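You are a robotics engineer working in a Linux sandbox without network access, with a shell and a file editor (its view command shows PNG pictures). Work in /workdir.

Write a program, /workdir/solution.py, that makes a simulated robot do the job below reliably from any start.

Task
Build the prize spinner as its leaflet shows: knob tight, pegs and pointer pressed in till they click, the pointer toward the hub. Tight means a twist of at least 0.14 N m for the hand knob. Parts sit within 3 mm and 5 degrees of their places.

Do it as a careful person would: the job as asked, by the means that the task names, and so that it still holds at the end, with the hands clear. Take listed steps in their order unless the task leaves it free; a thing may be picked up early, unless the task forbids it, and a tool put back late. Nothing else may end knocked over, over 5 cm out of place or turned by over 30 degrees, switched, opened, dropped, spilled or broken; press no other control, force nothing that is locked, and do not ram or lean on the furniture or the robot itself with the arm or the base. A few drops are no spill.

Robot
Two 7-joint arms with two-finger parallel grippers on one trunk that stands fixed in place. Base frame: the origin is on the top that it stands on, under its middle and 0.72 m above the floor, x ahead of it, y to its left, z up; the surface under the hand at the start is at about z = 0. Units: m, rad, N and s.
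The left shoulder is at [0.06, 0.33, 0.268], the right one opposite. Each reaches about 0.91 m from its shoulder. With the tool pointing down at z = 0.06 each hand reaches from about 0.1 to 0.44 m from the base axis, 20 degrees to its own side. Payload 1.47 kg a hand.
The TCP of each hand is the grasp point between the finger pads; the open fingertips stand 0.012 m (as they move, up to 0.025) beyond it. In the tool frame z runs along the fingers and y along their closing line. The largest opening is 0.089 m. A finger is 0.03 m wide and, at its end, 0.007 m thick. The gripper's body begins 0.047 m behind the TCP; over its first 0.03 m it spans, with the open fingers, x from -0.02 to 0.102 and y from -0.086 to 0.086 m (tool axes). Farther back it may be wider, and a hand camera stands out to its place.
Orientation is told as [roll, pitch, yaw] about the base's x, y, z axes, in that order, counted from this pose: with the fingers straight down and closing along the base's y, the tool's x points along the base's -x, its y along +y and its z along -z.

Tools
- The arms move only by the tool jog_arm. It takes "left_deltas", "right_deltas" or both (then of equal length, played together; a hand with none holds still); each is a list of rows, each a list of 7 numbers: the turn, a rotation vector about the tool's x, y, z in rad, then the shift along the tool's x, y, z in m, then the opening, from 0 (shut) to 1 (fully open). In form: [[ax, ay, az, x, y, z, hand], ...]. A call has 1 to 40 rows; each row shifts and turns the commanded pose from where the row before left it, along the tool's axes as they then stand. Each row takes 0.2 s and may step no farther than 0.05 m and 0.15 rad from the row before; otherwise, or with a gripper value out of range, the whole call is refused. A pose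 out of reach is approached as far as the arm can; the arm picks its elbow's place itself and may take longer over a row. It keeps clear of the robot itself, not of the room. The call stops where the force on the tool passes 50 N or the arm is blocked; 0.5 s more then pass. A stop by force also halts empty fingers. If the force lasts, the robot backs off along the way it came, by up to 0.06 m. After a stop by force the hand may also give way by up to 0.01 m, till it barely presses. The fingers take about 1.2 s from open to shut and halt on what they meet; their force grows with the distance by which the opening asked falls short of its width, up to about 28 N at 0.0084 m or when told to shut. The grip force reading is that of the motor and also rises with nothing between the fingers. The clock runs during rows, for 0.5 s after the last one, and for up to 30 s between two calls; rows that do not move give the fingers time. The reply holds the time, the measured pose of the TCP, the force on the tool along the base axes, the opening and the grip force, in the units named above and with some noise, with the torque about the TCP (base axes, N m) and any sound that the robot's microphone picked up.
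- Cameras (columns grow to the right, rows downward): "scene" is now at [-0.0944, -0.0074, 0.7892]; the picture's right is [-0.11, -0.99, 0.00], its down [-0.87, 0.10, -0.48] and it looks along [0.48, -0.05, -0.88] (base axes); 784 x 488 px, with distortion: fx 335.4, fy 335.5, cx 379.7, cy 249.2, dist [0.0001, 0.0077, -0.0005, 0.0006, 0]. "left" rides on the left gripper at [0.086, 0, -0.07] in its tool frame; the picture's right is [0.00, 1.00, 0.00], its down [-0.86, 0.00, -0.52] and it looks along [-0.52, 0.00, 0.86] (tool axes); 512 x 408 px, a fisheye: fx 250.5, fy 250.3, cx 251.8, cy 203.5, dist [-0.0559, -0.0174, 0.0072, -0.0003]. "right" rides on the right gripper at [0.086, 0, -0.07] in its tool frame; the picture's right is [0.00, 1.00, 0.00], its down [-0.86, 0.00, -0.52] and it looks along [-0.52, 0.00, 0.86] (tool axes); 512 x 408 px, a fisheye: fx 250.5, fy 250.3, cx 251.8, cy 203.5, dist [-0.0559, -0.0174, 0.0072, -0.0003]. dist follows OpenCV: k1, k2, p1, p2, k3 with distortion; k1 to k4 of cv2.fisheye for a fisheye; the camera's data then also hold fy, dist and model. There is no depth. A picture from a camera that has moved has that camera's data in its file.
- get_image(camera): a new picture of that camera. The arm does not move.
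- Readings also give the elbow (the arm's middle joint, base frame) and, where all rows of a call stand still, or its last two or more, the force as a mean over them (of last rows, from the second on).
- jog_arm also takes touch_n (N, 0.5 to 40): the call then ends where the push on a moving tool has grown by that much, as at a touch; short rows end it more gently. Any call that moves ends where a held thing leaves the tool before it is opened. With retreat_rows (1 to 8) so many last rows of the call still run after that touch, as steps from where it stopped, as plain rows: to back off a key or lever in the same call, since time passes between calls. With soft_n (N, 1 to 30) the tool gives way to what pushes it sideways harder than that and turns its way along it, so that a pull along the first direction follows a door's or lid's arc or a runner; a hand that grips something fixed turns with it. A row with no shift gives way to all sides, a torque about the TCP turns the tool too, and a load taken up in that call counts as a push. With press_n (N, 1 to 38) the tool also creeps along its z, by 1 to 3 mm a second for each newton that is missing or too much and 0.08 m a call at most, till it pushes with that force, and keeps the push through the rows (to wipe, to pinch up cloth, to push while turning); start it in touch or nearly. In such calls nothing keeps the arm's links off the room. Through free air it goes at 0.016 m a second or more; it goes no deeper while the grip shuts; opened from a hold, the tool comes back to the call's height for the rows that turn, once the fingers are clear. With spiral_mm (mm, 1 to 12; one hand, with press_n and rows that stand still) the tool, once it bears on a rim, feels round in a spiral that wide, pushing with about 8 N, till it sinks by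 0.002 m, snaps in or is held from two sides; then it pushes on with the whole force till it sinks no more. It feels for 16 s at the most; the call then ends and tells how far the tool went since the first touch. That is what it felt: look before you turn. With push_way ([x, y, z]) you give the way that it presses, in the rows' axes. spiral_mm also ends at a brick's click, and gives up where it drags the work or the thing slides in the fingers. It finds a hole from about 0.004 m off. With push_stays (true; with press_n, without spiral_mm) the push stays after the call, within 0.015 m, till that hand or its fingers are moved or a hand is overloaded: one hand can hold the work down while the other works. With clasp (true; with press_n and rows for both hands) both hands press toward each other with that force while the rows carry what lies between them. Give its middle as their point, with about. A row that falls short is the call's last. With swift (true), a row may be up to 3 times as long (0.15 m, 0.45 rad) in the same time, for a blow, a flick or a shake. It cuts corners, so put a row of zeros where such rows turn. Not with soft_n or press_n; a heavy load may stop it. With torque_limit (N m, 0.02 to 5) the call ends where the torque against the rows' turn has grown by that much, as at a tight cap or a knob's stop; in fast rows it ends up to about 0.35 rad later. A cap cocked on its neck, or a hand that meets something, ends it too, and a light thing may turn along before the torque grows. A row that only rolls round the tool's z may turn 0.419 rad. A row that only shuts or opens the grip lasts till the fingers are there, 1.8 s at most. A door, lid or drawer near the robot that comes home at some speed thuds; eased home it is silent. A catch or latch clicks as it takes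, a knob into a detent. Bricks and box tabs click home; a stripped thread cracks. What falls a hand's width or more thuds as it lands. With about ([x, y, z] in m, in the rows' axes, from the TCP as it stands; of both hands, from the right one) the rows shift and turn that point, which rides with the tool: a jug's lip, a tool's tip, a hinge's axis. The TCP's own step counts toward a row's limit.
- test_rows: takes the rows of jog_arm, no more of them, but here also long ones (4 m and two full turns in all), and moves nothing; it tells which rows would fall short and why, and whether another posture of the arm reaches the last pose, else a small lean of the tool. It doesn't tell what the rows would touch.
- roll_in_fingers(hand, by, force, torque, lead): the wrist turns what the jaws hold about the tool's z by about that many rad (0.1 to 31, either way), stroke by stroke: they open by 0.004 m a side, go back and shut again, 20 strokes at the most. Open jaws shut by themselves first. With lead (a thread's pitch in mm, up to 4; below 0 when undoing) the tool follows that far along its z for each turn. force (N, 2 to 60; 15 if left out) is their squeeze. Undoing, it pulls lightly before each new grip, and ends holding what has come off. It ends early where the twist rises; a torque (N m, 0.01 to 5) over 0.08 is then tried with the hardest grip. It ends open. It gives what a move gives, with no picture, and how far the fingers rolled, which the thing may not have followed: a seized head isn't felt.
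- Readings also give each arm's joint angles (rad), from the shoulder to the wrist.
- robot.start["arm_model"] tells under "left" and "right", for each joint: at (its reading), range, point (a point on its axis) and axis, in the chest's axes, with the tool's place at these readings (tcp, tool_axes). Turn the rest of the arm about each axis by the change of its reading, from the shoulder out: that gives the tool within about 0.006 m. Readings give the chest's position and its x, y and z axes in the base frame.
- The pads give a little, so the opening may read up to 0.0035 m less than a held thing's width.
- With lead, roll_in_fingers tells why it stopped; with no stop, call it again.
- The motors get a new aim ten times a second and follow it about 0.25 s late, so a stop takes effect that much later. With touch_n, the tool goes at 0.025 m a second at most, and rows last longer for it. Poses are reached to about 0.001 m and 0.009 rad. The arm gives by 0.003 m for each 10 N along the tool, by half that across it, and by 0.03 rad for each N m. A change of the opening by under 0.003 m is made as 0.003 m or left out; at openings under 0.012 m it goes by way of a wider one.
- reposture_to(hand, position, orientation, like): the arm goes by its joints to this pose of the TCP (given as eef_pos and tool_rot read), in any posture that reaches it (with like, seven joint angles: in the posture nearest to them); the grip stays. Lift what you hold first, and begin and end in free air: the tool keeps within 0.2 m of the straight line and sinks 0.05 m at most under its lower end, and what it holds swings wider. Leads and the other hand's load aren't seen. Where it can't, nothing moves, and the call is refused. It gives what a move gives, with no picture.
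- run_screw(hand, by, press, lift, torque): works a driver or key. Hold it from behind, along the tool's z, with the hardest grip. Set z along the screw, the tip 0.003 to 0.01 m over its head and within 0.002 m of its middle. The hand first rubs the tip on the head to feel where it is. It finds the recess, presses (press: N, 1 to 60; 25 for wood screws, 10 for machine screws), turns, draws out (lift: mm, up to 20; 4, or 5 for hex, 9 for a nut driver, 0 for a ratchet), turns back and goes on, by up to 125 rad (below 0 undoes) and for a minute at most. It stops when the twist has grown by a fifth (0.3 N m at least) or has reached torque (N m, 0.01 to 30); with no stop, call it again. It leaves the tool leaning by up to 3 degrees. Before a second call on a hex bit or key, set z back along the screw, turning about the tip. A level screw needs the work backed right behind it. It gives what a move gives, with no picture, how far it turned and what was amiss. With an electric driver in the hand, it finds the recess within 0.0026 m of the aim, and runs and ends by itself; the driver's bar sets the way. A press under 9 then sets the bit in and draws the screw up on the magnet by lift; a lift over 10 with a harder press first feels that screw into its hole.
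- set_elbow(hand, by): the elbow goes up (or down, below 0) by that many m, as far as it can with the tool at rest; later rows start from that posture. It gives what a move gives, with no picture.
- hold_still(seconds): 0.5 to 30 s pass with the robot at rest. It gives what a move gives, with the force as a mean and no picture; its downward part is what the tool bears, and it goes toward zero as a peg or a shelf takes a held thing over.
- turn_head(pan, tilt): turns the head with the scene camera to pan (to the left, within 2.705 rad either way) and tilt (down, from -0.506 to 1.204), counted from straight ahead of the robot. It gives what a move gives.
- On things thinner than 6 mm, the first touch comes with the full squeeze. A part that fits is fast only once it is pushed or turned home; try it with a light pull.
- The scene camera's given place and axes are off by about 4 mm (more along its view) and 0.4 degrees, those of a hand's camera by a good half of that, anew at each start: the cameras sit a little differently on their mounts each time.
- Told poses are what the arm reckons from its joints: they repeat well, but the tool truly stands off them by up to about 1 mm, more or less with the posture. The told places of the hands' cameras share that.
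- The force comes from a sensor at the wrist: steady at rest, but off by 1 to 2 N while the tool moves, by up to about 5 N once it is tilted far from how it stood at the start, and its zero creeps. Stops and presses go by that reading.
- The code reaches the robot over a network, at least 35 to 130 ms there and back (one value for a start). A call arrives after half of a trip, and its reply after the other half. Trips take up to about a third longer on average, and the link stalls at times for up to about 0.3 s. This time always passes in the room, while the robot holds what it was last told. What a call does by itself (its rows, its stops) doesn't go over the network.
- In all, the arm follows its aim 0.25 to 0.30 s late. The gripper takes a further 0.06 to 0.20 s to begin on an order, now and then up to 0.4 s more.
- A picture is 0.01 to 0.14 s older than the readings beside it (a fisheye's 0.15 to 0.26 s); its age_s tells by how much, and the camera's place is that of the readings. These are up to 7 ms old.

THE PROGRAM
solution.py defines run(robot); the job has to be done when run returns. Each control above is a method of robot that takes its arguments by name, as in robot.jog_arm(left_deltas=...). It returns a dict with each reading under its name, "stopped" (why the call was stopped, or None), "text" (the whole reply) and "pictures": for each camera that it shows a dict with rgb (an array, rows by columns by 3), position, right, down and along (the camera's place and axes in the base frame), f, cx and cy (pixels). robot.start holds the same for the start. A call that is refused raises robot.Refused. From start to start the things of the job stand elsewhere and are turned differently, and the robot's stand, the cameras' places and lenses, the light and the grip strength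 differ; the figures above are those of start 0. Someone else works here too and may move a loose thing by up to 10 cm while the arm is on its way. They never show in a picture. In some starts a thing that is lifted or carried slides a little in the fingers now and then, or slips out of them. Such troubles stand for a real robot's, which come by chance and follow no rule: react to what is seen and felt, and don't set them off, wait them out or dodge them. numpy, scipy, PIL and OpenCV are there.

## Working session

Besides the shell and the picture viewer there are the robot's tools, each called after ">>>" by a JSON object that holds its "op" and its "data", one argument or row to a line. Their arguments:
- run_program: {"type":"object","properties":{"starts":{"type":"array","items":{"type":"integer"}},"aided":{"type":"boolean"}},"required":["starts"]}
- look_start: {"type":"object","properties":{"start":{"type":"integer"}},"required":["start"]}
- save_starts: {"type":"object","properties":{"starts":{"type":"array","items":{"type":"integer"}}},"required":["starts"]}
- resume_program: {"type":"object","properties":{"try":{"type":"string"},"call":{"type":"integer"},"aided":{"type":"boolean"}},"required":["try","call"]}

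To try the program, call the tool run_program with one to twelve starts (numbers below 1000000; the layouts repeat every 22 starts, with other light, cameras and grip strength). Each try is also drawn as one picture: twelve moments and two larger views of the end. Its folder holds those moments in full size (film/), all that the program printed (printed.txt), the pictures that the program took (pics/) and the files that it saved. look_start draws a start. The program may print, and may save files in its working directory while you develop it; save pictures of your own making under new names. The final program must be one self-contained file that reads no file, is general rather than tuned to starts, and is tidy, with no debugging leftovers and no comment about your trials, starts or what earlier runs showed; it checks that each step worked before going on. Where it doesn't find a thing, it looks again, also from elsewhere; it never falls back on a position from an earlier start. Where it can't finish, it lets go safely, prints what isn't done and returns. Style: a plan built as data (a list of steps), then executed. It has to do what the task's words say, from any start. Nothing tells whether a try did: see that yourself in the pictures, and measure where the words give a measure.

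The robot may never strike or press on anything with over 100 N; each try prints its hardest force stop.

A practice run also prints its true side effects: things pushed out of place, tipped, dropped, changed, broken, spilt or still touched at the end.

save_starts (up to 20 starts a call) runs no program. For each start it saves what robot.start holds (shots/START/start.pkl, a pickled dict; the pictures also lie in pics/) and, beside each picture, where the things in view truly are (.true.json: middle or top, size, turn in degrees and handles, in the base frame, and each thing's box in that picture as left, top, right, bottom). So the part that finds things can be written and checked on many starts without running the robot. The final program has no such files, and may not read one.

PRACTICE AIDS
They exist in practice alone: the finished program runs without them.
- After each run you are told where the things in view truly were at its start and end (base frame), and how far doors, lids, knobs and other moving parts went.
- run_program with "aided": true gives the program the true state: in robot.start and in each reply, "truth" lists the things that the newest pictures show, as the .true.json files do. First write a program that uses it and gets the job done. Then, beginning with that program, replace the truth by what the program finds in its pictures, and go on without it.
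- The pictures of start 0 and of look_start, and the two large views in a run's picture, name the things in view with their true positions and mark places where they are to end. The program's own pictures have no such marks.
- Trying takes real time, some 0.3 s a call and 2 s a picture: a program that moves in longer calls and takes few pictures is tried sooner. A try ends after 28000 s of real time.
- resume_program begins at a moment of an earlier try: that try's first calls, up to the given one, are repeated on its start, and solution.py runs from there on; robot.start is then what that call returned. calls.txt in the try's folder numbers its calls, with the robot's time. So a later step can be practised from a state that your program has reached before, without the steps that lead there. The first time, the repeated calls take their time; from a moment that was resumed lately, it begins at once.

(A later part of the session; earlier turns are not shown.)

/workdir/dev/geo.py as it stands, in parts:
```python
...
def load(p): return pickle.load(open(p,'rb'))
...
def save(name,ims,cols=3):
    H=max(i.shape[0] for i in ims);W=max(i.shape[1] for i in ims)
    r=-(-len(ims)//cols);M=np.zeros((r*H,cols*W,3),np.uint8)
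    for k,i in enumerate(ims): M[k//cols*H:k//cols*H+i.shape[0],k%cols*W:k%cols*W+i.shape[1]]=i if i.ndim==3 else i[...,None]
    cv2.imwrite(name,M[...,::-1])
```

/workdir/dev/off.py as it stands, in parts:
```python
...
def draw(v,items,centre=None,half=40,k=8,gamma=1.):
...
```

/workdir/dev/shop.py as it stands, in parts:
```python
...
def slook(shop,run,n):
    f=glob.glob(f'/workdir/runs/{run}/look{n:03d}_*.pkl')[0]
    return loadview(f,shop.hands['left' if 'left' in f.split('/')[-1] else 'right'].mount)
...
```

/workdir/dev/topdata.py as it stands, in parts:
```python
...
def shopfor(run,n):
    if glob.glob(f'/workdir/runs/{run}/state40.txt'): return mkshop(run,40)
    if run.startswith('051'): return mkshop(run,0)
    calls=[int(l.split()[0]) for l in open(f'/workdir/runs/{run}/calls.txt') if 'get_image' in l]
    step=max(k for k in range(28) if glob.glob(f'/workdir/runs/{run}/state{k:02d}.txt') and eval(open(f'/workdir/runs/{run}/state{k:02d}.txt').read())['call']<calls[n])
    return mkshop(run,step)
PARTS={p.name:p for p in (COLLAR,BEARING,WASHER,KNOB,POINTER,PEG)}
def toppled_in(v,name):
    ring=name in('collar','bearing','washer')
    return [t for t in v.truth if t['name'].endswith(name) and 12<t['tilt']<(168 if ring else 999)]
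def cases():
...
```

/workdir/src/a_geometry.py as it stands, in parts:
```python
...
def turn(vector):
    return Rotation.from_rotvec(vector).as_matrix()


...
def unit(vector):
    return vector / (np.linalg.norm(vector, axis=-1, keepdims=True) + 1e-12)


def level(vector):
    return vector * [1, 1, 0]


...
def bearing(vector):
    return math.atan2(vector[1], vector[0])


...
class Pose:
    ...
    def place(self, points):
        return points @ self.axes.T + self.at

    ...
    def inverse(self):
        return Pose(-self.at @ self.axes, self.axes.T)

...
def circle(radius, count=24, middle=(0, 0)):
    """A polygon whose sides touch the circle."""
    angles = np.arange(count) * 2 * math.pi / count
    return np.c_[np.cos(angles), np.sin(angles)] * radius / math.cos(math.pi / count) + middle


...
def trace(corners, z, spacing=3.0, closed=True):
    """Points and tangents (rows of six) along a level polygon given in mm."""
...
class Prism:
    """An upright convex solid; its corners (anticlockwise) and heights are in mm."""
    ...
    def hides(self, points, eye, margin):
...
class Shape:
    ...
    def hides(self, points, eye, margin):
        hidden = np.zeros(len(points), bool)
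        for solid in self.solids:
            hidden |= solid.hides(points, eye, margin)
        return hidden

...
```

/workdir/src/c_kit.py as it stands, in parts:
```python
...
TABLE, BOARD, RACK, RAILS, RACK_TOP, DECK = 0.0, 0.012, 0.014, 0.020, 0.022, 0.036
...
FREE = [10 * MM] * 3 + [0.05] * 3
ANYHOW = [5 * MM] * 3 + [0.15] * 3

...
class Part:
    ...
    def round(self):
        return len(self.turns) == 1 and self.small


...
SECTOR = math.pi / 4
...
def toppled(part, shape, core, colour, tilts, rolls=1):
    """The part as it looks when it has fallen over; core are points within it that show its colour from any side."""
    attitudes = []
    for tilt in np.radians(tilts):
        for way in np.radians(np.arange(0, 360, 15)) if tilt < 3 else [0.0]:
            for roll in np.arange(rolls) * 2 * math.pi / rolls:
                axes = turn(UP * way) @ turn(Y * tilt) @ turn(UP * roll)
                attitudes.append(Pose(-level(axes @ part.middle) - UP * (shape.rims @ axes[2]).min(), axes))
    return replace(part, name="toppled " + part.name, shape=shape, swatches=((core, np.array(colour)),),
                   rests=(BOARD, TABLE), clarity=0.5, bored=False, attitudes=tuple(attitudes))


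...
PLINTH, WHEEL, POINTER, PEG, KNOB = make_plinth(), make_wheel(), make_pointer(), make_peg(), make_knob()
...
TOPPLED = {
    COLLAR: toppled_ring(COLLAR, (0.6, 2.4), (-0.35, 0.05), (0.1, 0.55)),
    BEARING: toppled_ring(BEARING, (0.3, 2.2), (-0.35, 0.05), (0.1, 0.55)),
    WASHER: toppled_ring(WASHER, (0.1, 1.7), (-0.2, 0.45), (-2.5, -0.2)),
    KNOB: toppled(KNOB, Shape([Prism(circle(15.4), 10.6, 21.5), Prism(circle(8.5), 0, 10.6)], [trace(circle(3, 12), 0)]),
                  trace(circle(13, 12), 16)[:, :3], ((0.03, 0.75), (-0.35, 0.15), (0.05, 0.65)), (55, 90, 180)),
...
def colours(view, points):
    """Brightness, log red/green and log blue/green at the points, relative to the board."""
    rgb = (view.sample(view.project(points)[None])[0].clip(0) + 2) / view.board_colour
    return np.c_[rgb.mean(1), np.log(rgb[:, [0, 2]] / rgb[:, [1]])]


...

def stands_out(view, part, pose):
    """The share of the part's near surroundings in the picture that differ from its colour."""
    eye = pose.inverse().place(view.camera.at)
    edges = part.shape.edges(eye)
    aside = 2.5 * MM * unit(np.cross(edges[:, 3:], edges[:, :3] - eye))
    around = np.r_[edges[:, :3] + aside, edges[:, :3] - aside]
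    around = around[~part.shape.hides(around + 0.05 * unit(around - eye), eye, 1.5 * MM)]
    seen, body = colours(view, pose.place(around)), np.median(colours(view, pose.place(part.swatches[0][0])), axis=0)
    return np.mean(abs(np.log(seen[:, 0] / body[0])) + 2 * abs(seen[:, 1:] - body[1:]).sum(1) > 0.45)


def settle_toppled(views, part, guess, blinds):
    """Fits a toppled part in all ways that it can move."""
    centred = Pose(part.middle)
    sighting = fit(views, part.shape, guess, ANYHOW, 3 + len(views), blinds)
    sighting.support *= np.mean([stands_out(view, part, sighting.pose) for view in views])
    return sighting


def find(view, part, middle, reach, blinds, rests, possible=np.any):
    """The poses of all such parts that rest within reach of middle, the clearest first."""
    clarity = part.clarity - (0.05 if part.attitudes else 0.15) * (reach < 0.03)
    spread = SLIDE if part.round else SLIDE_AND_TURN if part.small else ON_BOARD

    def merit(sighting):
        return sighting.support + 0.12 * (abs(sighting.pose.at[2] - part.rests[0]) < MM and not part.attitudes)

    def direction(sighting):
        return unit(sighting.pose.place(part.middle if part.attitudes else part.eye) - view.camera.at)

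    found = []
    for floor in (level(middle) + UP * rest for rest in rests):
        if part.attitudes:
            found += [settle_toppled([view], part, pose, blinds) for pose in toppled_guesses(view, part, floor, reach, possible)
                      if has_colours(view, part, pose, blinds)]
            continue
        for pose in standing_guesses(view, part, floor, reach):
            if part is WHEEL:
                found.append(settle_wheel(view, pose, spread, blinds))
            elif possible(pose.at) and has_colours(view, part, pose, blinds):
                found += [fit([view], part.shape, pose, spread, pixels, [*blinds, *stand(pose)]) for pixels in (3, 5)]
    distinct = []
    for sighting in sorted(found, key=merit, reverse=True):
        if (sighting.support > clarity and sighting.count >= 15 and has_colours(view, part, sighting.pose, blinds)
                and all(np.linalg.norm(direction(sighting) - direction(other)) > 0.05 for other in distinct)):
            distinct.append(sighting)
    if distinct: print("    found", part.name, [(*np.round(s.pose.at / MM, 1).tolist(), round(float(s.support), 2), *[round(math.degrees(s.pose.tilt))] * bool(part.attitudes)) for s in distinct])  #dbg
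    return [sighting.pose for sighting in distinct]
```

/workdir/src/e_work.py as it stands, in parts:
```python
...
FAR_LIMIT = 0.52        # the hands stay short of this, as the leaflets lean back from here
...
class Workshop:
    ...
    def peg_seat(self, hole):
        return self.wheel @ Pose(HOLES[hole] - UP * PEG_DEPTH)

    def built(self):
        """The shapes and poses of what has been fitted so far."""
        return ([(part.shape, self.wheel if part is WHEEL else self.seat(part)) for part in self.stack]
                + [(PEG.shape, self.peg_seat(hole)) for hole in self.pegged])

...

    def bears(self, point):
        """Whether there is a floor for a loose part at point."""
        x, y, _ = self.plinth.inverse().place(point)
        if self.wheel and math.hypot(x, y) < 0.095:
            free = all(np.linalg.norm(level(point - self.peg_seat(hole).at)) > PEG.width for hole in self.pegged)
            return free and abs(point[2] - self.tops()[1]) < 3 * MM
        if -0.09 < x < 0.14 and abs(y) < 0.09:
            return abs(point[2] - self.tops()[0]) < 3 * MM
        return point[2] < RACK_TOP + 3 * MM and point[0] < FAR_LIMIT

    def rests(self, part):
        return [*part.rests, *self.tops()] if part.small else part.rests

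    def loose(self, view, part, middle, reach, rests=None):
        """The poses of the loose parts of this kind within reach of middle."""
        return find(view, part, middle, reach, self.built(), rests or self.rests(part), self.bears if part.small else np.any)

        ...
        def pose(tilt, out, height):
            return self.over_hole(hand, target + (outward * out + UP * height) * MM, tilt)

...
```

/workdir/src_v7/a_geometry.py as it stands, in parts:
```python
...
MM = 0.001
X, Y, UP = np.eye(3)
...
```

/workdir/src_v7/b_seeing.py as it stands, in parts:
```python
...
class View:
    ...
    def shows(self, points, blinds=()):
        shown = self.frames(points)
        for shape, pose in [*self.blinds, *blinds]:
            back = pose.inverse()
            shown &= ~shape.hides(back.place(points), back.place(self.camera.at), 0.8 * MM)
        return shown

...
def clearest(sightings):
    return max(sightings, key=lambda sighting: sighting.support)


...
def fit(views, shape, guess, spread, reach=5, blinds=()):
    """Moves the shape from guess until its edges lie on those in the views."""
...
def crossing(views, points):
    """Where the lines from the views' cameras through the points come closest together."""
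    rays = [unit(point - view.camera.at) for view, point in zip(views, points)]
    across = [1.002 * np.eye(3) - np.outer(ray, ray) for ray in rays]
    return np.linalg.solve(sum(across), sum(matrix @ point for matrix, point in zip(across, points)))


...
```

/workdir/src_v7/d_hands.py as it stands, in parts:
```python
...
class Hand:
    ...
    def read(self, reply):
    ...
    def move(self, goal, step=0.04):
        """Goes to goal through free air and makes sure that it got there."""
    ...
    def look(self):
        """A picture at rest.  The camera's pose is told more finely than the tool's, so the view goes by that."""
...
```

View /tmp/o.png

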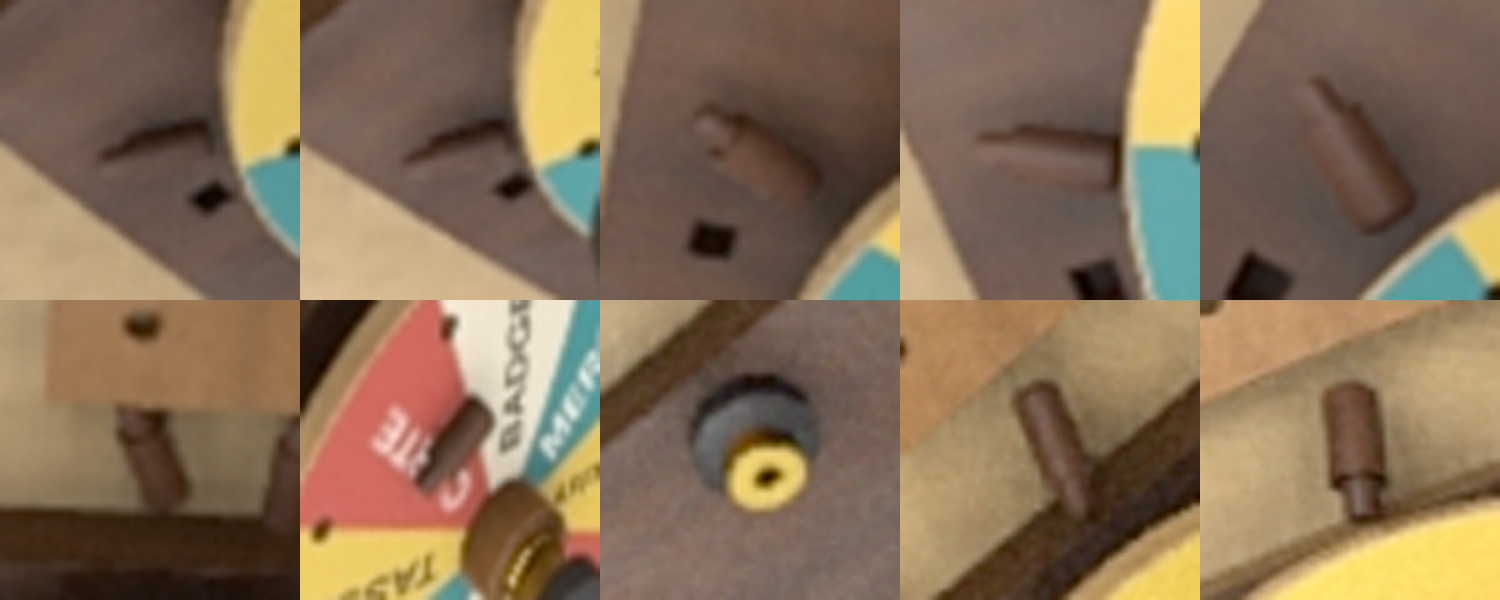

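```bash
cd /workdir; python3 - <<'E'
def rep(a,b):
    global s
    assert s.count(a)==1,(s.count(a),a)
    s=s.replace(a,b)
p='src/c_kit.py'; s=open(p).read()
i=s.index('def stands_out'); j=s.index('def find(')
s=s[:i]+'''def stands_out(view, part, pose):
    """How clearly the part's colour differs from that of its surroundings, taken evenly over all its sides."""
    eye = pose.inverse().place(view.camera.at)
    edges = part.shape.edges(eye)
    aside = 2.5 * MM * unit(np.cross(edges[:, 3:], edges[:, :3] - eye))
    around, aside = np.r_[edges[:, :3] + aside, edges[:, :3] - aside], np.r_[aside, -aside] @ pose.axes.T
    outside = ~part.shape.hides(around + 0.05 * unit(around - eye), eye, 1.5 * MM)
    seen, body = colours(view, pose.place(around)), np.median(colours(view, pose.place(part.swatches[0][0])), axis=0)
    contrast = np.minimum(1, 2.5 * abs(np.log(seen[:, 0] / body[0])) + 5 * abs(seen[:, 1:] - body[1:]).sum(1))
    sides = np.round(np.arctan2(aside[:, 1], aside[:, 0]) / SECTOR) % 8
    return np.mean([contrast[outside & (sides == side)].mean() for side in np.unique(sides[outside])])


def settle_toppled(views, part, guess, blinds):
    """Fits a toppled part in all the ways that it can move."""
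    sighting = fit(views, part.shape, fit(views, part.shape, guess, ANYHOW, 5, blinds).pose, ANYHOW, 3, blinds)
    sighting.support *= np.mean([stands_out(view, part, sighting.pose) for view in views]) ** 2
    return sighting


def measure_toppled(views, part, poses, blinds):
    """The pose of a toppled part that agrees with two views, given its pose in each; None if there is none."""
    middle = crossing(views, [pose.place(part.middle) for pose in poses])
    guesses = [attitude.axes for pose in poses for attitude in
               sorted(part.attitudes, key=lambda other: -np.trace(other.axes.T @ pose.axes))[:3]]
    best = clearest(settle_toppled(views, part, Pose(middle - axes @ part.middle, axes), blinds)
                    for axes in [pose.axes for pose in poses] + guesses)
    print("   measured", best.pose.place(part.middle) / MM, "tilt %.0f way %.0f sup %.2f" % (math.degrees(best.pose.tilt), math.degrees(bearing(best.pose.axes[:, 2])), best.support))  #dbg
    return best.pose if best.support > part.clarity else None


'''+s[j:]
rep("rests=(BOARD, TABLE), clarity=0.5,","rests=(BOARD,), clarity=0.5,")
rep("Prism(circle(15.4), 10.6, 21.5)","Prism(circle(15.2), 10.6, 21)")
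rep("ANYHOW = [5 * MM] * 3 + [0.15] * 3","ANYHOW = [8 * MM] * 3 + [0.15] * 3")
open(p,'w').write(s)
p='src/e_work.py'; s=open(p).read()
i=s.index('    def bears('); j=s.index('    def rests(')
s=s[:i]+'''    def bears(self, point, overhang):
        """Whether there is a floor at point for a loose part that may reach so far over its edge."""
        x, y, _ = self.plinth.inverse().place(point)
        off_plinth = max(-0.09 - x, x - 0.14, abs(y) - 0.09)
        off_wheel = math.hypot(x, y) - 0.095 if self.wheel else math.inf
        if point[2] > DECK + 0.015:
            return off_wheel < overhang and all(np.linalg.norm(level(point - self.peg_seat(hole).at)) > PEG.width
                                                for hole in self.pegged)
        if point[2] > RACK_TOP + 0.005:
            return off_plinth < overhang and off_wheel > -overhang
        return off_plinth > -overhang and point[0] < FAR_LIMIT + overhang

'''+s[j:]
rep("        return find(view, part, middle, reach, self.built(), rests or self.rests(part), self.bears if part.small else np.any)",
'''        def possible(point):
            return not part.small or self.bears(point, part.height / 3 if part.attitudes else 0)

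        return find(view, part, middle, reach, self.built(), rests or self.rests(part), possible)''')
open(p,'w').write(s)
E
cat > dev/x11.py <<'E'
exec(open('/workdir/dev/topdata.py').read())
import io,contextlib
C=cases()+[('039_start6',91,'peg'),('039_start6',92,'peg'),('038_start0',92,'peg')]
if sys.argv[1:]: C=[c for c in C if c[2] in sys.argv[1:]]
def quiet(f,*a):
    buf=io.StringIO()
    with contextlib.redirect_stdout(buf): r=f(*a)
    return r,buf.getvalue()
def one(c):
    run,n,name=c; shop=shopfor(run,n); v=slook(shop,run,n); t=time.time(); part=TOPPLED[PARTS[name]]
    f,txt=quiet(shop.loose,v,part,v.camera.at,.22)
    sup=[x[3] for x in eval(txt.split(part.name)[1])] if f else []
    ok=[];false=[]; T=[t for t in v.truth if t['name'].endswith(name)]; seen=set(); TT=toppled_in(v,name)
    for p,s in zip(f,sup):
        c=p.place(part.middle); d=[np.linalg.norm(np.cross(unit(np.array(t['centre'])-v.camera.at),c-v.camera.at)) for t in T]; k=int(np.argmin(d))
        if d[k]<(.014 if name!='pointer' else .03):
            if k not in seen and T[k] in TT: ok.append((s,T[k]['centre'],T[k]['tilt'],p))
            seen.add(k)
        else: false.append((s,np.round(c/MM).astype(int).tolist(),p))
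    miss=[np.round(np.array(t['centre'])*1000).astype(int).tolist() for k,t in enumerate(T) if t in TT and k not in seen and v.shows(np.array([t['centre']])+UP*.006,shop.built())[0]]
    return run,n,name,time.time()-t,ok,false,miss
if __name__=='__main__':
    from multiprocessing import Pool
    with Pool(2) as p: R=p.map(one,C,1)
    pickle.dump(R,open('/tmp/R.pkl','wb'))
    for name in PARTS:
        r=[x for x in R if x[2]==name]
        if not r: continue
        print(name,len(r),'t %.0f'%np.mean([x[3] for x in r]))
        print('  ok',np.percentile([o[0] for x in r for o in x[4]],[0,5,10,25,50,100]))
        print('  false per view %.1f'%np.mean([len(x[5]) for x in r]),sorted([(o[0],x[0][-1],x[1],o[1]) for x in r for o in x[5]],reverse=True)[:6])
        print('  miss',[(x[0][-1],x[1],m) for x in r for m in x[6]])
E
time OMP_NUM_THREADS=1 python3 dev/x11.py
```

```text
collar 13 t 4
  ok [0.84 0.88 0.91 0.93 0.96 1.  ]
  false per view 1.3 [(0.8, '0', 16, [446, 306, 21]), (0.78, '1', 20, [19, 288, 23]), (0.77, '1', 14, [18, 288, 22]), (0.77, '1', 11, [21, 287, 25]), (0.75, '1', 17, [21, 287, 25]), (0.74, '1', 16, [364, 282, 9])]
  miss []
washer 8 t 2
  ok [0.8  0.8  0.8  0.84 0.88 1.  ]
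  false per view 2.9 [(1.0, '6', 35, [361, -242, 35]), (0.99, '6', 35, [233, -214, 27]), (0.98, '6', 36, [351, 99, 13]), (0.98, '6', 35, [275, -215, 24]), (0.98, '6', 31, [353, -264, 53]), (0.96, '6', 35, [300, 123, 28])]
  miss []
knob 24 t 5
  ok [0.6  0.84 0.86 0.9  0.93 1.  ]
  false per view 1.5 [(0.79, '4', 34, [310, -81, 48]), (0.76, '5', 28, [495, -133, 38]), (0.76, '1', 35, [278, -55, 36]), (0.73, '2', 26, [304, -68, 52]), (0.72, '5', 28, [352, -161, 35]), (0.68, '5', 33, [487, -188, 58])]
  miss []
pointer 24 t 8
  ok [0.68 0.7  0.76 0.8  0.84 0.94]
  false per view 0.5 [(0.72, '3', 52, [302, 170, 49]), (0.64, '0', 29, [395, -148, 41]), (0.63, '0', 36, [343, 61, 26]), (0.61, '0', 35, [341, 175, 48]), (0.56, '0', 35, [378, -212, 39]), (0.55, '3', 53, [335, 71, 26])]
  miss [('5', 34, [374, -199, 30])]
peg 19 t 4
  ok [0.55 0.63 0.71 0.83 0.91 1.  ]
  false per view 2.4 [(0.85, '0', 37, [210, -168, 36]), (0.76, '0', 37, [385, -76, 11]), (0.74, '0', 37, [359, -233, 49]), (0.72, '6', 91, [424, -182, 34]), (0.71, '0', 29, [361, -229, 22]), (0.69, '0', 32, [358, -230, 19])]
  miss [('0', 24, [270, -136, 74]), ('0', 24, [389, -117, 42]), ('0', 25, [389, -117, 42]), ('0', 25, [443, -189, 18]), ('0', 32, [389, -117, 42]), ('0', 33, [389, -117, 42]), ('0', 34, [389, -117, 42]), ('0', 35, [389, -117, 42])]
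real	3m52.396s
user	7m33.042s
sys	0m0.837s
```

```bash
cd /workdir; cat > /tmp/v.py <<'E'
exec(open('/workdir/dev/topdata.py').read())
R=pickle.load(open('/tmp/R.pkl','rb'))
ims=[]
def add(x,s,p,half):
    run,n,name=x[:3]; shop=shopfor(run,n); v=slook(shop,run,n); part=TOPPLED[PARTS[name]]
    im=draw(v,[(part.shape,p)],p.place(part.middle),half=half,k=6,gamma=.7); im=cv2.resize(im,(300,300),interpolation=cv2.INTER_AREA); cv2.putText(im,f"{run[-1]} {n} {s} {np.degrees(p.tilt):.0f}",(3,14),0,.5,(0,0,255),1); ims.append(im)
for name,k in (('washer',5),('peg',3),('knob',2)):
    for o,x in sorted([(o,x) for x in R if x[2]==name for o in x[5]],key=lambda a:-a[0][0])[:k]: add(x,o[0],o[2],25)
for o,x in sorted([(o,x) for x in R if x[2]=='pointer' for o in x[4]],key=lambda a:a[0][0])[0:20:2]: add(x,o[0],o[3],42)
save('/tmp/o.png',ims,5)
E
python3 /tmp/v.py
```

```text
(no output)
```

View /tmp/o.png

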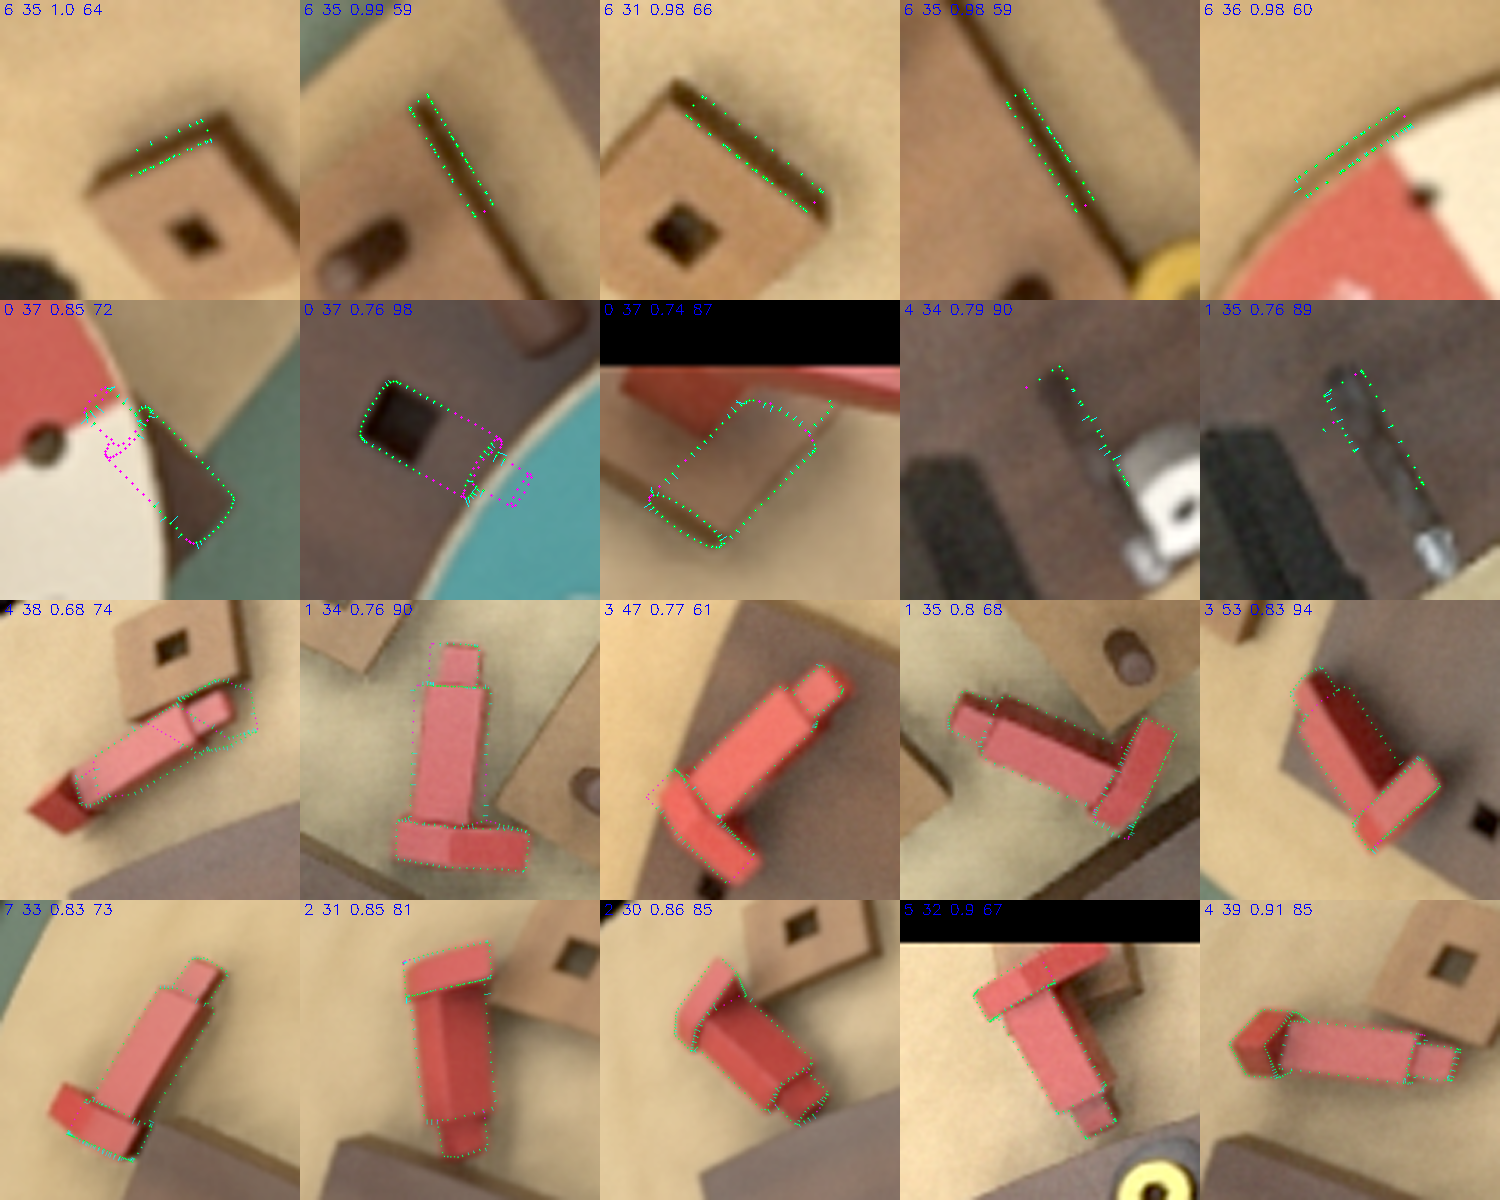

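```bash
cd /workdir; python3 - <<'E'
def rep(a,b):
    global s
    assert s.count(a)==1,(s.count(a),a)
    s=s.replace(a,b)
p='src/c_kit.py'; s=open(p).read()
i=s.index('def stands_out'); j=s.index('def settle_toppled(')
s=s[:i]+'''def stands_out(view, part, pose):
    """How clearly the part's colour differs from that of its surroundings, taken evenly over all its sides."""
    eye = pose.inverse().place(view.camera.at)
    edges = part.shape.edges(eye)
    aside = 2.5 * MM * unit(np.cross(edges[:, 3:], edges[:, :3] - eye))
    around, aside = np.r_[edges[:, :3] + aside, edges[:, :3] - aside], np.r_[aside, -aside] @ pose.axes.T
    outside = ~part.shape.hides(around + 0.05 * unit(around - eye), eye, 1.5 * MM)
    around, aside = pose.place(around[outside]), aside[outside]
    seen, body = colours(view, around), np.median(colours(view, pose.place(part.swatches[0][0])), axis=0)
    contrast = abs(np.log(seen[:, 0] / body[0])) + 2 * abs(seen[:, 1:] - body[1:]).sum(1)
    contrast = np.minimum(1, contrast / max(0.25, 0.5 * np.median(contrast))) * (0.5 + 0.5 * view.shows(around))
    sides = np.round(np.arctan2(aside[:, 1], aside[:, 0]) / SECTOR) % 8
    return np.mean([contrast[sides == side].mean() for side in np.unique(sides)])


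'''+s[j:]
i=s.index('    guesses = [attitude.axes for pose'); j=s.index('    print("   measured"')
s=s[:i]+'''    guesses = [pose.axes @ turn(X * flip) @ turn(UP * roll)
               for pose in poses for flip in (0, math.pi) for roll in part.turns[::3]]
    best = clearest(settle_toppled(views, part, Pose(middle - axes @ part.middle, axes), blinds) for axes in guesses)
'''+s[j:]
open(p,'w').write(s)
E
cat > dev/x12.py <<'E'
exec(open('/workdir/dev/x11.py').read().split("if __name__")[0])
R=pickle.load(open('/tmp/R.pkl','rb'))
J=[]
for a in R:
    for b in R:
        if a[0]==b[0] and a[2]==b[2] and b[1]==a[1]+1 and look(a[0],a[1]).side==look(b[0],b[1]).side and (a[2]!='peg' or a[1] in (28,32,34,36,91)):
            for o in a[4]:
                for q in b[4]:
                    if o[1]==q[1]: J.append((a[0],a[1],a[2],o[1],o[2],o[3],q[3]))
            for o in a[5][:2]:
                J.append((a[0],a[1],a[2],None,None,o[2],None))
def two(j):
    run,n,name,c,tilt,p,q=j; shop=shopfor(run,n); part=TOPPLED[PARTS[name]]; V=[slook(shop,run,n),slook(shop,run,n+1)]; t=time.time()
    if q is None:
        f,_=quiet(shop.loose,V[1],part,p.place(part.middle),.025)
        if not f: return f'{name} false: gone'
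        q=f[0]
    r,txt=quiet(measure_toppled,V,part,[p,q],shop.built()); sup=txt.split()[-1]
    if c is None: return f'{name} false: {sup} '+str((np.round(p.at/MM),np.round(r.at/MM)) if r else '')
    return f'{name} {run[-1]}_{n} sup {sup}'+(f' d {np.round((r.place(part.middle)-c)/MM).astype(int)} t {np.degrees(r.tilt):.0f}/{tilt}' if r else '')+' %.0fs'%(time.time()-t)
from multiprocessing import Pool
with Pool(2) as p: out=sorted(p.map(two,J,1))
from collections import Counter
print(' | '.join(k+(f' x{v}' if v>1 else '') for k,v in Counter(out).items()))
E
OMP_NUM_THREADS=1 python3 dev/x11.py; OMP_NUM_THREADS=1 python3 dev/x12.py
```

```text
collar 13 t 4
  ok [0.84 0.84 0.84 0.84 0.92 1.  ]
  false per view 1.4 [(0.8, '0', 16, [446, 306, 21]), (0.74, '1', 41, [424, 291, 35]), (0.72, '0', 15, [289, 12, 48]), (0.67, '1', 16, [364, 282, 9]), (0.66, '1', 41, [345, 213, 41]), (0.65, '1', 16, [425, 312, 29])]
  miss []
washer 8 t 2
  ok [0.79 0.79 0.8  0.84 0.88 1.  ]
  false per view 2.1 [(0.98, '6', 31, [353, -264, 53]), (0.86, '6', 21, [365, -262, 27]), (0.83, '6', 36, [351, 99, 13]), (0.76, '6', 35, [233, -214, 27]), (0.71, '6', 35, [321, 87, 45]), (0.68, '6', 35, [421, 153, 18])]
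  miss []
knob 24 t 5
  ok [0.6  0.84 0.85 0.91 0.93 1.  ]
  false per view 0.8 [(0.72, '5', 28, [495, -133, 38]), (0.72, '1', 29, [266, -55, 39]), (0.66, '5', 28, [270, -57, 46]), (0.62, '5', 33, [273, -74, 55]), (0.62, '5', 29, [503, -255, 49]), (0.61, '0', 25, [275, -59, 48])]
  miss []
pointer 24 t 8
  ok [0.66 0.68 0.7  0.78 0.81 0.94]
  false per view 0.2 [(0.64, '0', 29, [395, -148, 41]), (0.56, '0', 36, [343, 61, 26]), (0.51, '5', 38, [358, 126, 38]), (0.5, '3', 53, [335, 71, 26])]
  miss [('5', 34, [374, -199, 30])]
peg 19 t 4
  ok [0.52 0.61 0.64 0.77 0.87 0.99]
  false per view 2.3 [(0.83, '0', 37, [210, -168, 36]), (0.78, '0', 37, [385, -76, 11]), (0.73, '0', 36, [372, -232, 20]), (0.72, '0', 29, [361, -229, 22]), (0.7, '6', 91, [424, -182, 34]), (0.7, '0', 28, [355, -230, 25])]
  miss [('0', 24, [270, -136, 74]), ('0', 24, [389, -117, 42]), ('0', 25, [389, -117, 42]), ('0', 25, [443, -189, 18]), ('0', 31, [389, -117, 42]), ('0', 32, [389, -117, 42]), ('0', 33, [389, -117, 42]), ('0', 34, [389, -117, 42]), ('0', 35, [389, -117, 42])]
collar 0_14 sup 0.88 d [ 0 -2  3] t 91/90 0s | collar 0_15 sup 0.81 d [ 2 -2  0] t 96/90 0s | collar 1_10 sup 0.90 d [-1  0  0] t 153/28 0s | collar 1_13 sup 0.87 d [-1  0 -1] t 27/28 0s | collar 1_16 sup 0.85 d [0 1 0] t 27/27 0s | collar 1_19 sup 0.90 d [-1  0 -1] t 26/27 0s | collar false: 0.28  | collar false: 0.31  | collar false: 0.58 (array([296.,  26.,  16.]), array([297.,  25.,  15.])) | collar false: gone x3 | knob 0_25 sup 0.69 d [ 3  0 -1] t 57/55 0s | knob 0_30 sup 0.90 d [ 3  0 -6] t 58/55 0s | knob 1_29 sup 0.68 d [  3  -5 -21] t 11/180 0s | knob 2_26 sup 0.79 d [-1  1 -9] t 7/180 0s | knob 4_34 sup 0.60 d [ 3  4 -5] t 179/180 0s | knob 5_28 sup 0.78 d [-1  1  0] t 178/180 0s | knob 5_32 sup 0.82 d [ 0 -2  1] t 178/180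 0s | knob 5_33 sup 0.63 d [-1 -2  4] t 174/180 0s | knob 5_38 sup 0.93 d [ 1 -1 -1] t 177/180 0s | knob 7_28 sup 0.82 d [ 0  0 -3] t 52/55 0s | knob false: 0.27  | knob false: 0.53 (array([263., -78.,  54.]), array([260., -71.,  54.])) | knob false: gone x9 | peg 0_28 sup 0.00 0s | peg 0_28 sup 0.61 d [ -7 -10   5] t 90/90 0s | peg 0_28 sup 0.63 d [-1  4 -1] t 69/90 0s | peg 0_28 sup 0.80 d [ 1 -2  0] t 79/90 0s | peg 0_28 sup 0.93 d [ 1 -2  1] t 96/90 0s | peg 0_28 sup 0.93 d [ 2  0 -1] t 87/90 0s | peg 0_32 sup 0.56 d [2 3 2] t 105/90 0s | peg 0_32 sup 0.86 d [ 0 -3  0] t 80/90 0s | peg 0_32 sup 0.86 d [ 1 -2  0] t 98/90 0s | peg 0_32 sup 0.90 d [ 1 -1 -1] t 77/90 0s | peg 0_32 sup 0.95 d [ 0 -1  3] t 93/90 0s | peg 0_34 sup 0.80 d [-1 -2 -1] t 97/90 0s | peg 0_34 sup 0.84 d [ 1 -1 -1] t 81/90 0s | peg 0_34 sup 0.87 d [ 0 -2  0] t 87/90 0s | peg 0_34 sup 0.88 d [ 1  1 -4] t 99/90 0s | peg 0_34 sup 0.93 d [ 0 -2 -1] t 96/90 0s | peg 0_36 sup 0.40 0s | peg 0_36 sup 0.56 d [ 3 -3 14] t 86/90 0s | peg 0_36 sup 0.80 d [ 0 -1  3] t 96/90 0s | peg 0_36 sup 0.85 d [-2  9  3] t 98/90 0s | peg 0_36 sup 0.92 d [ 2 -1  1] t 84/90 0s | peg 6_91 sup 0.82 d [0 2 0] t 127/122 0s | peg false: 0.21  | peg false: 0.42  | peg false: 0.45  | peg false: 0.47  | peg false: 0.51 (array([ 371., -117.,   52.]), array([403.,   7., -73.])) | peg false: 0.51 (array([ 382., -231.,   37.]), array([ 337., -234.,   66.])) | peg false: 0.59 (array([ 386., -232.,   23.]), array([ 346., -218.,   74.])) | peg false: 0.62 (array([ 255., -192.,   32.]), array([ 261., -193.,   28.])) | peg false: 0.62 (array([ 360., -255.,   29.]), array([ 345., -230.,   30.])) | pointer 0_29 sup 0.79 d [ 8 -1  3] t 80/82 3s | pointer 0_30 sup 0.78 d [11  2 -5] t 79/82 3s | pointer 0_35 sup 0.93 d [ 9 -2 -1] t 83/82 3s | pointer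 1_34 sup 0.83 d [  9   5 -14] t 83/89 3s | pointer 2_30 sup 0.80 d [ 4  0 -7] t 88/86 3s | pointer 2_31 sup 0.66 d [ 2  1 -2] t 84/86 3s | pointer 3_46 sup 0.71 d [ 7 -2 -6] t 85/89 3s | pointer 3_52 sup 0.80 d [ 5 -3 -2] t 89/89 2s | pointer 4_38 sup 0.73 d [ 0  4 -5] t 85/84 3s | pointer 4_39 sup 0.70 d [ 10   7 -26] t 85/84 2s | pointer 5_32 sup 0.86 d [ 6 -2 -1] t 66/66 2s | pointer 7_32 sup 0.85 d [-6  1 -1] t 87/86 3s | pointer false: 0.38  | washer 6_25 sup 0.89 d [-1  0  1] t 151/152 0s | washer 6_29 sup 0.93 d [-1  0 -3] t 23/152 0s | washer 6_30 sup 0.92 d [-2 -1  4] t 153/152 0s | washer 6_35 sup 1.00 d [0 0 1] t 35/152 0s | washer false: 0.27  | washer false: gone x3
```

```bash
cd /workdir; grep -h "knob touch" runs/052_start*/printed.txt | head -12; grep -h "put back\|  slide " runs/0[45]*_start*/printed.txt | cut -c1-150 | head -12; grep -h -B1 "knob touch" runs/052_start26/printed.txt | cut -c1-300; grep -c "tap " runs/052_start*/printed.txt | cut -d: -f2 | tr '\n' ' '; for s in 26 28 29 30 31 32 33 34 35 36 37; do sed -n '/== press in the pointer/,$p' runs/052_start$s/printed.txt | grep "tap " | tail -1; done
```

```text
  knob touch [ 0.1413 -0.0394 61.691 ] [ 0.   1.2 -2.4]
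  knob touch [-0.2809 -0.2856 61.074 ] [-0.1  0.3  0.4]
  knob touch [ 0.2114 -0.2923 61.3313] [-0.3 -0.5  0.6]
  knob touch [ 0.1425 -0.1909 60.9742] [0.3 0.2 0.6]
  knob touch [-0.009  -0.1884 60.984 ] [ 0.  -0.6  0.6]
  knob touch [-0.2157 -0.4525 61.3631] [-0.3  0.3  0.5]
  knob touch [-0.056   0.2278 61.0383] [ 1.4  1.5 -3.4]
  knob touch [ 0.3381  0.0322 61.3919] [-0.4  0.   0.4]
  knob touch [ 0.0566  0.7778 60.0097] [ 0.3 -0.3  0.1]
  knob touch [-0.1726 -0.2037 60.8979] [0.4 0.3 0.7]
  knob touch [ 0.1394  0.1175 61.2627] [-0.7 -0.2  0.3]
  knob touch [-0.0238 -0.32   60.6951] [-0.3 -0.2  0.3]
  slide False [-0.0918  8.181   0.5223] [-2.   5.2  0.3] 0.0355
  slide True [ 0.6453 57.8    -0.3777] [ 0.6 -6.2  0.6] 0.0331
   put back [ 0.6636  1.1541 -1.3056] None
   put back [ 0.411  -0.1615 -0.4662] stopped in row 6 (right hand): the force on the tool changed by as much as was asked; the commanded pose now lie
   put back [ 0.2418  0.5581 -0.4819] stopped in row 6 (right hand): the force on the tool changed by as much as was asked; the commanded pose now lie
   put back [-0.6589  0.3882 -0.2311] stopped in row 6 (right hand): the force on the tool changed by as much as was asked; the commanded pose now lie
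   put back [ 0.2795 -0.4707  0.1802] stopped in row 6 (right hand): the force on the tool changed by as much as was asked; the commanded pose now lie
   put back [-0.889   0.3134  9.2145] stopped in row 5 (right hand): the force on the tool changed by as much as was asked; the commanded pose now lie
  slide True [ 0.3491 57.2576 -0.9777] [ 0.  -4.6 -0.1] 0.0331
   put back [-0.3599  0.8585 -0.3496] stopped in row 6 (right hand): the force on the tool changed by as much as was asked; the commanded pose now lie
   put back [ 0.3614 -0.7161 -0.0077] stopped in row 6 (right hand): the force on the tool changed by as much as was asked; the commanded pose now lie
   put back [ 0.0114  0.0862 -0.0048] stopped in row 6 (right hand): the force on the tool changed by as much as was asked; the commanded pose now lie
   follow [296.8209 -85.767   60.465 ] yaw 0.20 tilt 0.06 sup 0.97 183
  knob touch [ 0.1413 -0.0394 61.691 ] [ 0.   1.2 -2.4]
33 22 141 22 40 17 18 41 41 19 19 22      tap 17 [ 0.3 -0.3 -3.1] 0.1
     tap 0 [-0.6 -0.3 -3.8] -0.3
     tap 4 [-0.4 -0.  -3.3] -0.1
     tap 1 [ 0.5  0.2 -3.8] 0.4
     tap 0 [-0.  -0.1 -4.6] 0.0
     tap 1 [-0.3  0.6 -3.6] -0.2
     tap 9 [-0.6  0.2 -3.8] 0.0
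     tap 9 [-0.4 -0.1 -4.4] 0.0
     tap 0 [-0.2 -0.  -3.4] 0.0
     tap 4 [-0.6 -0.4 -3.5] -0.1
     tap 0 [ 0.1 -0.3 -3.4] 0.4
```

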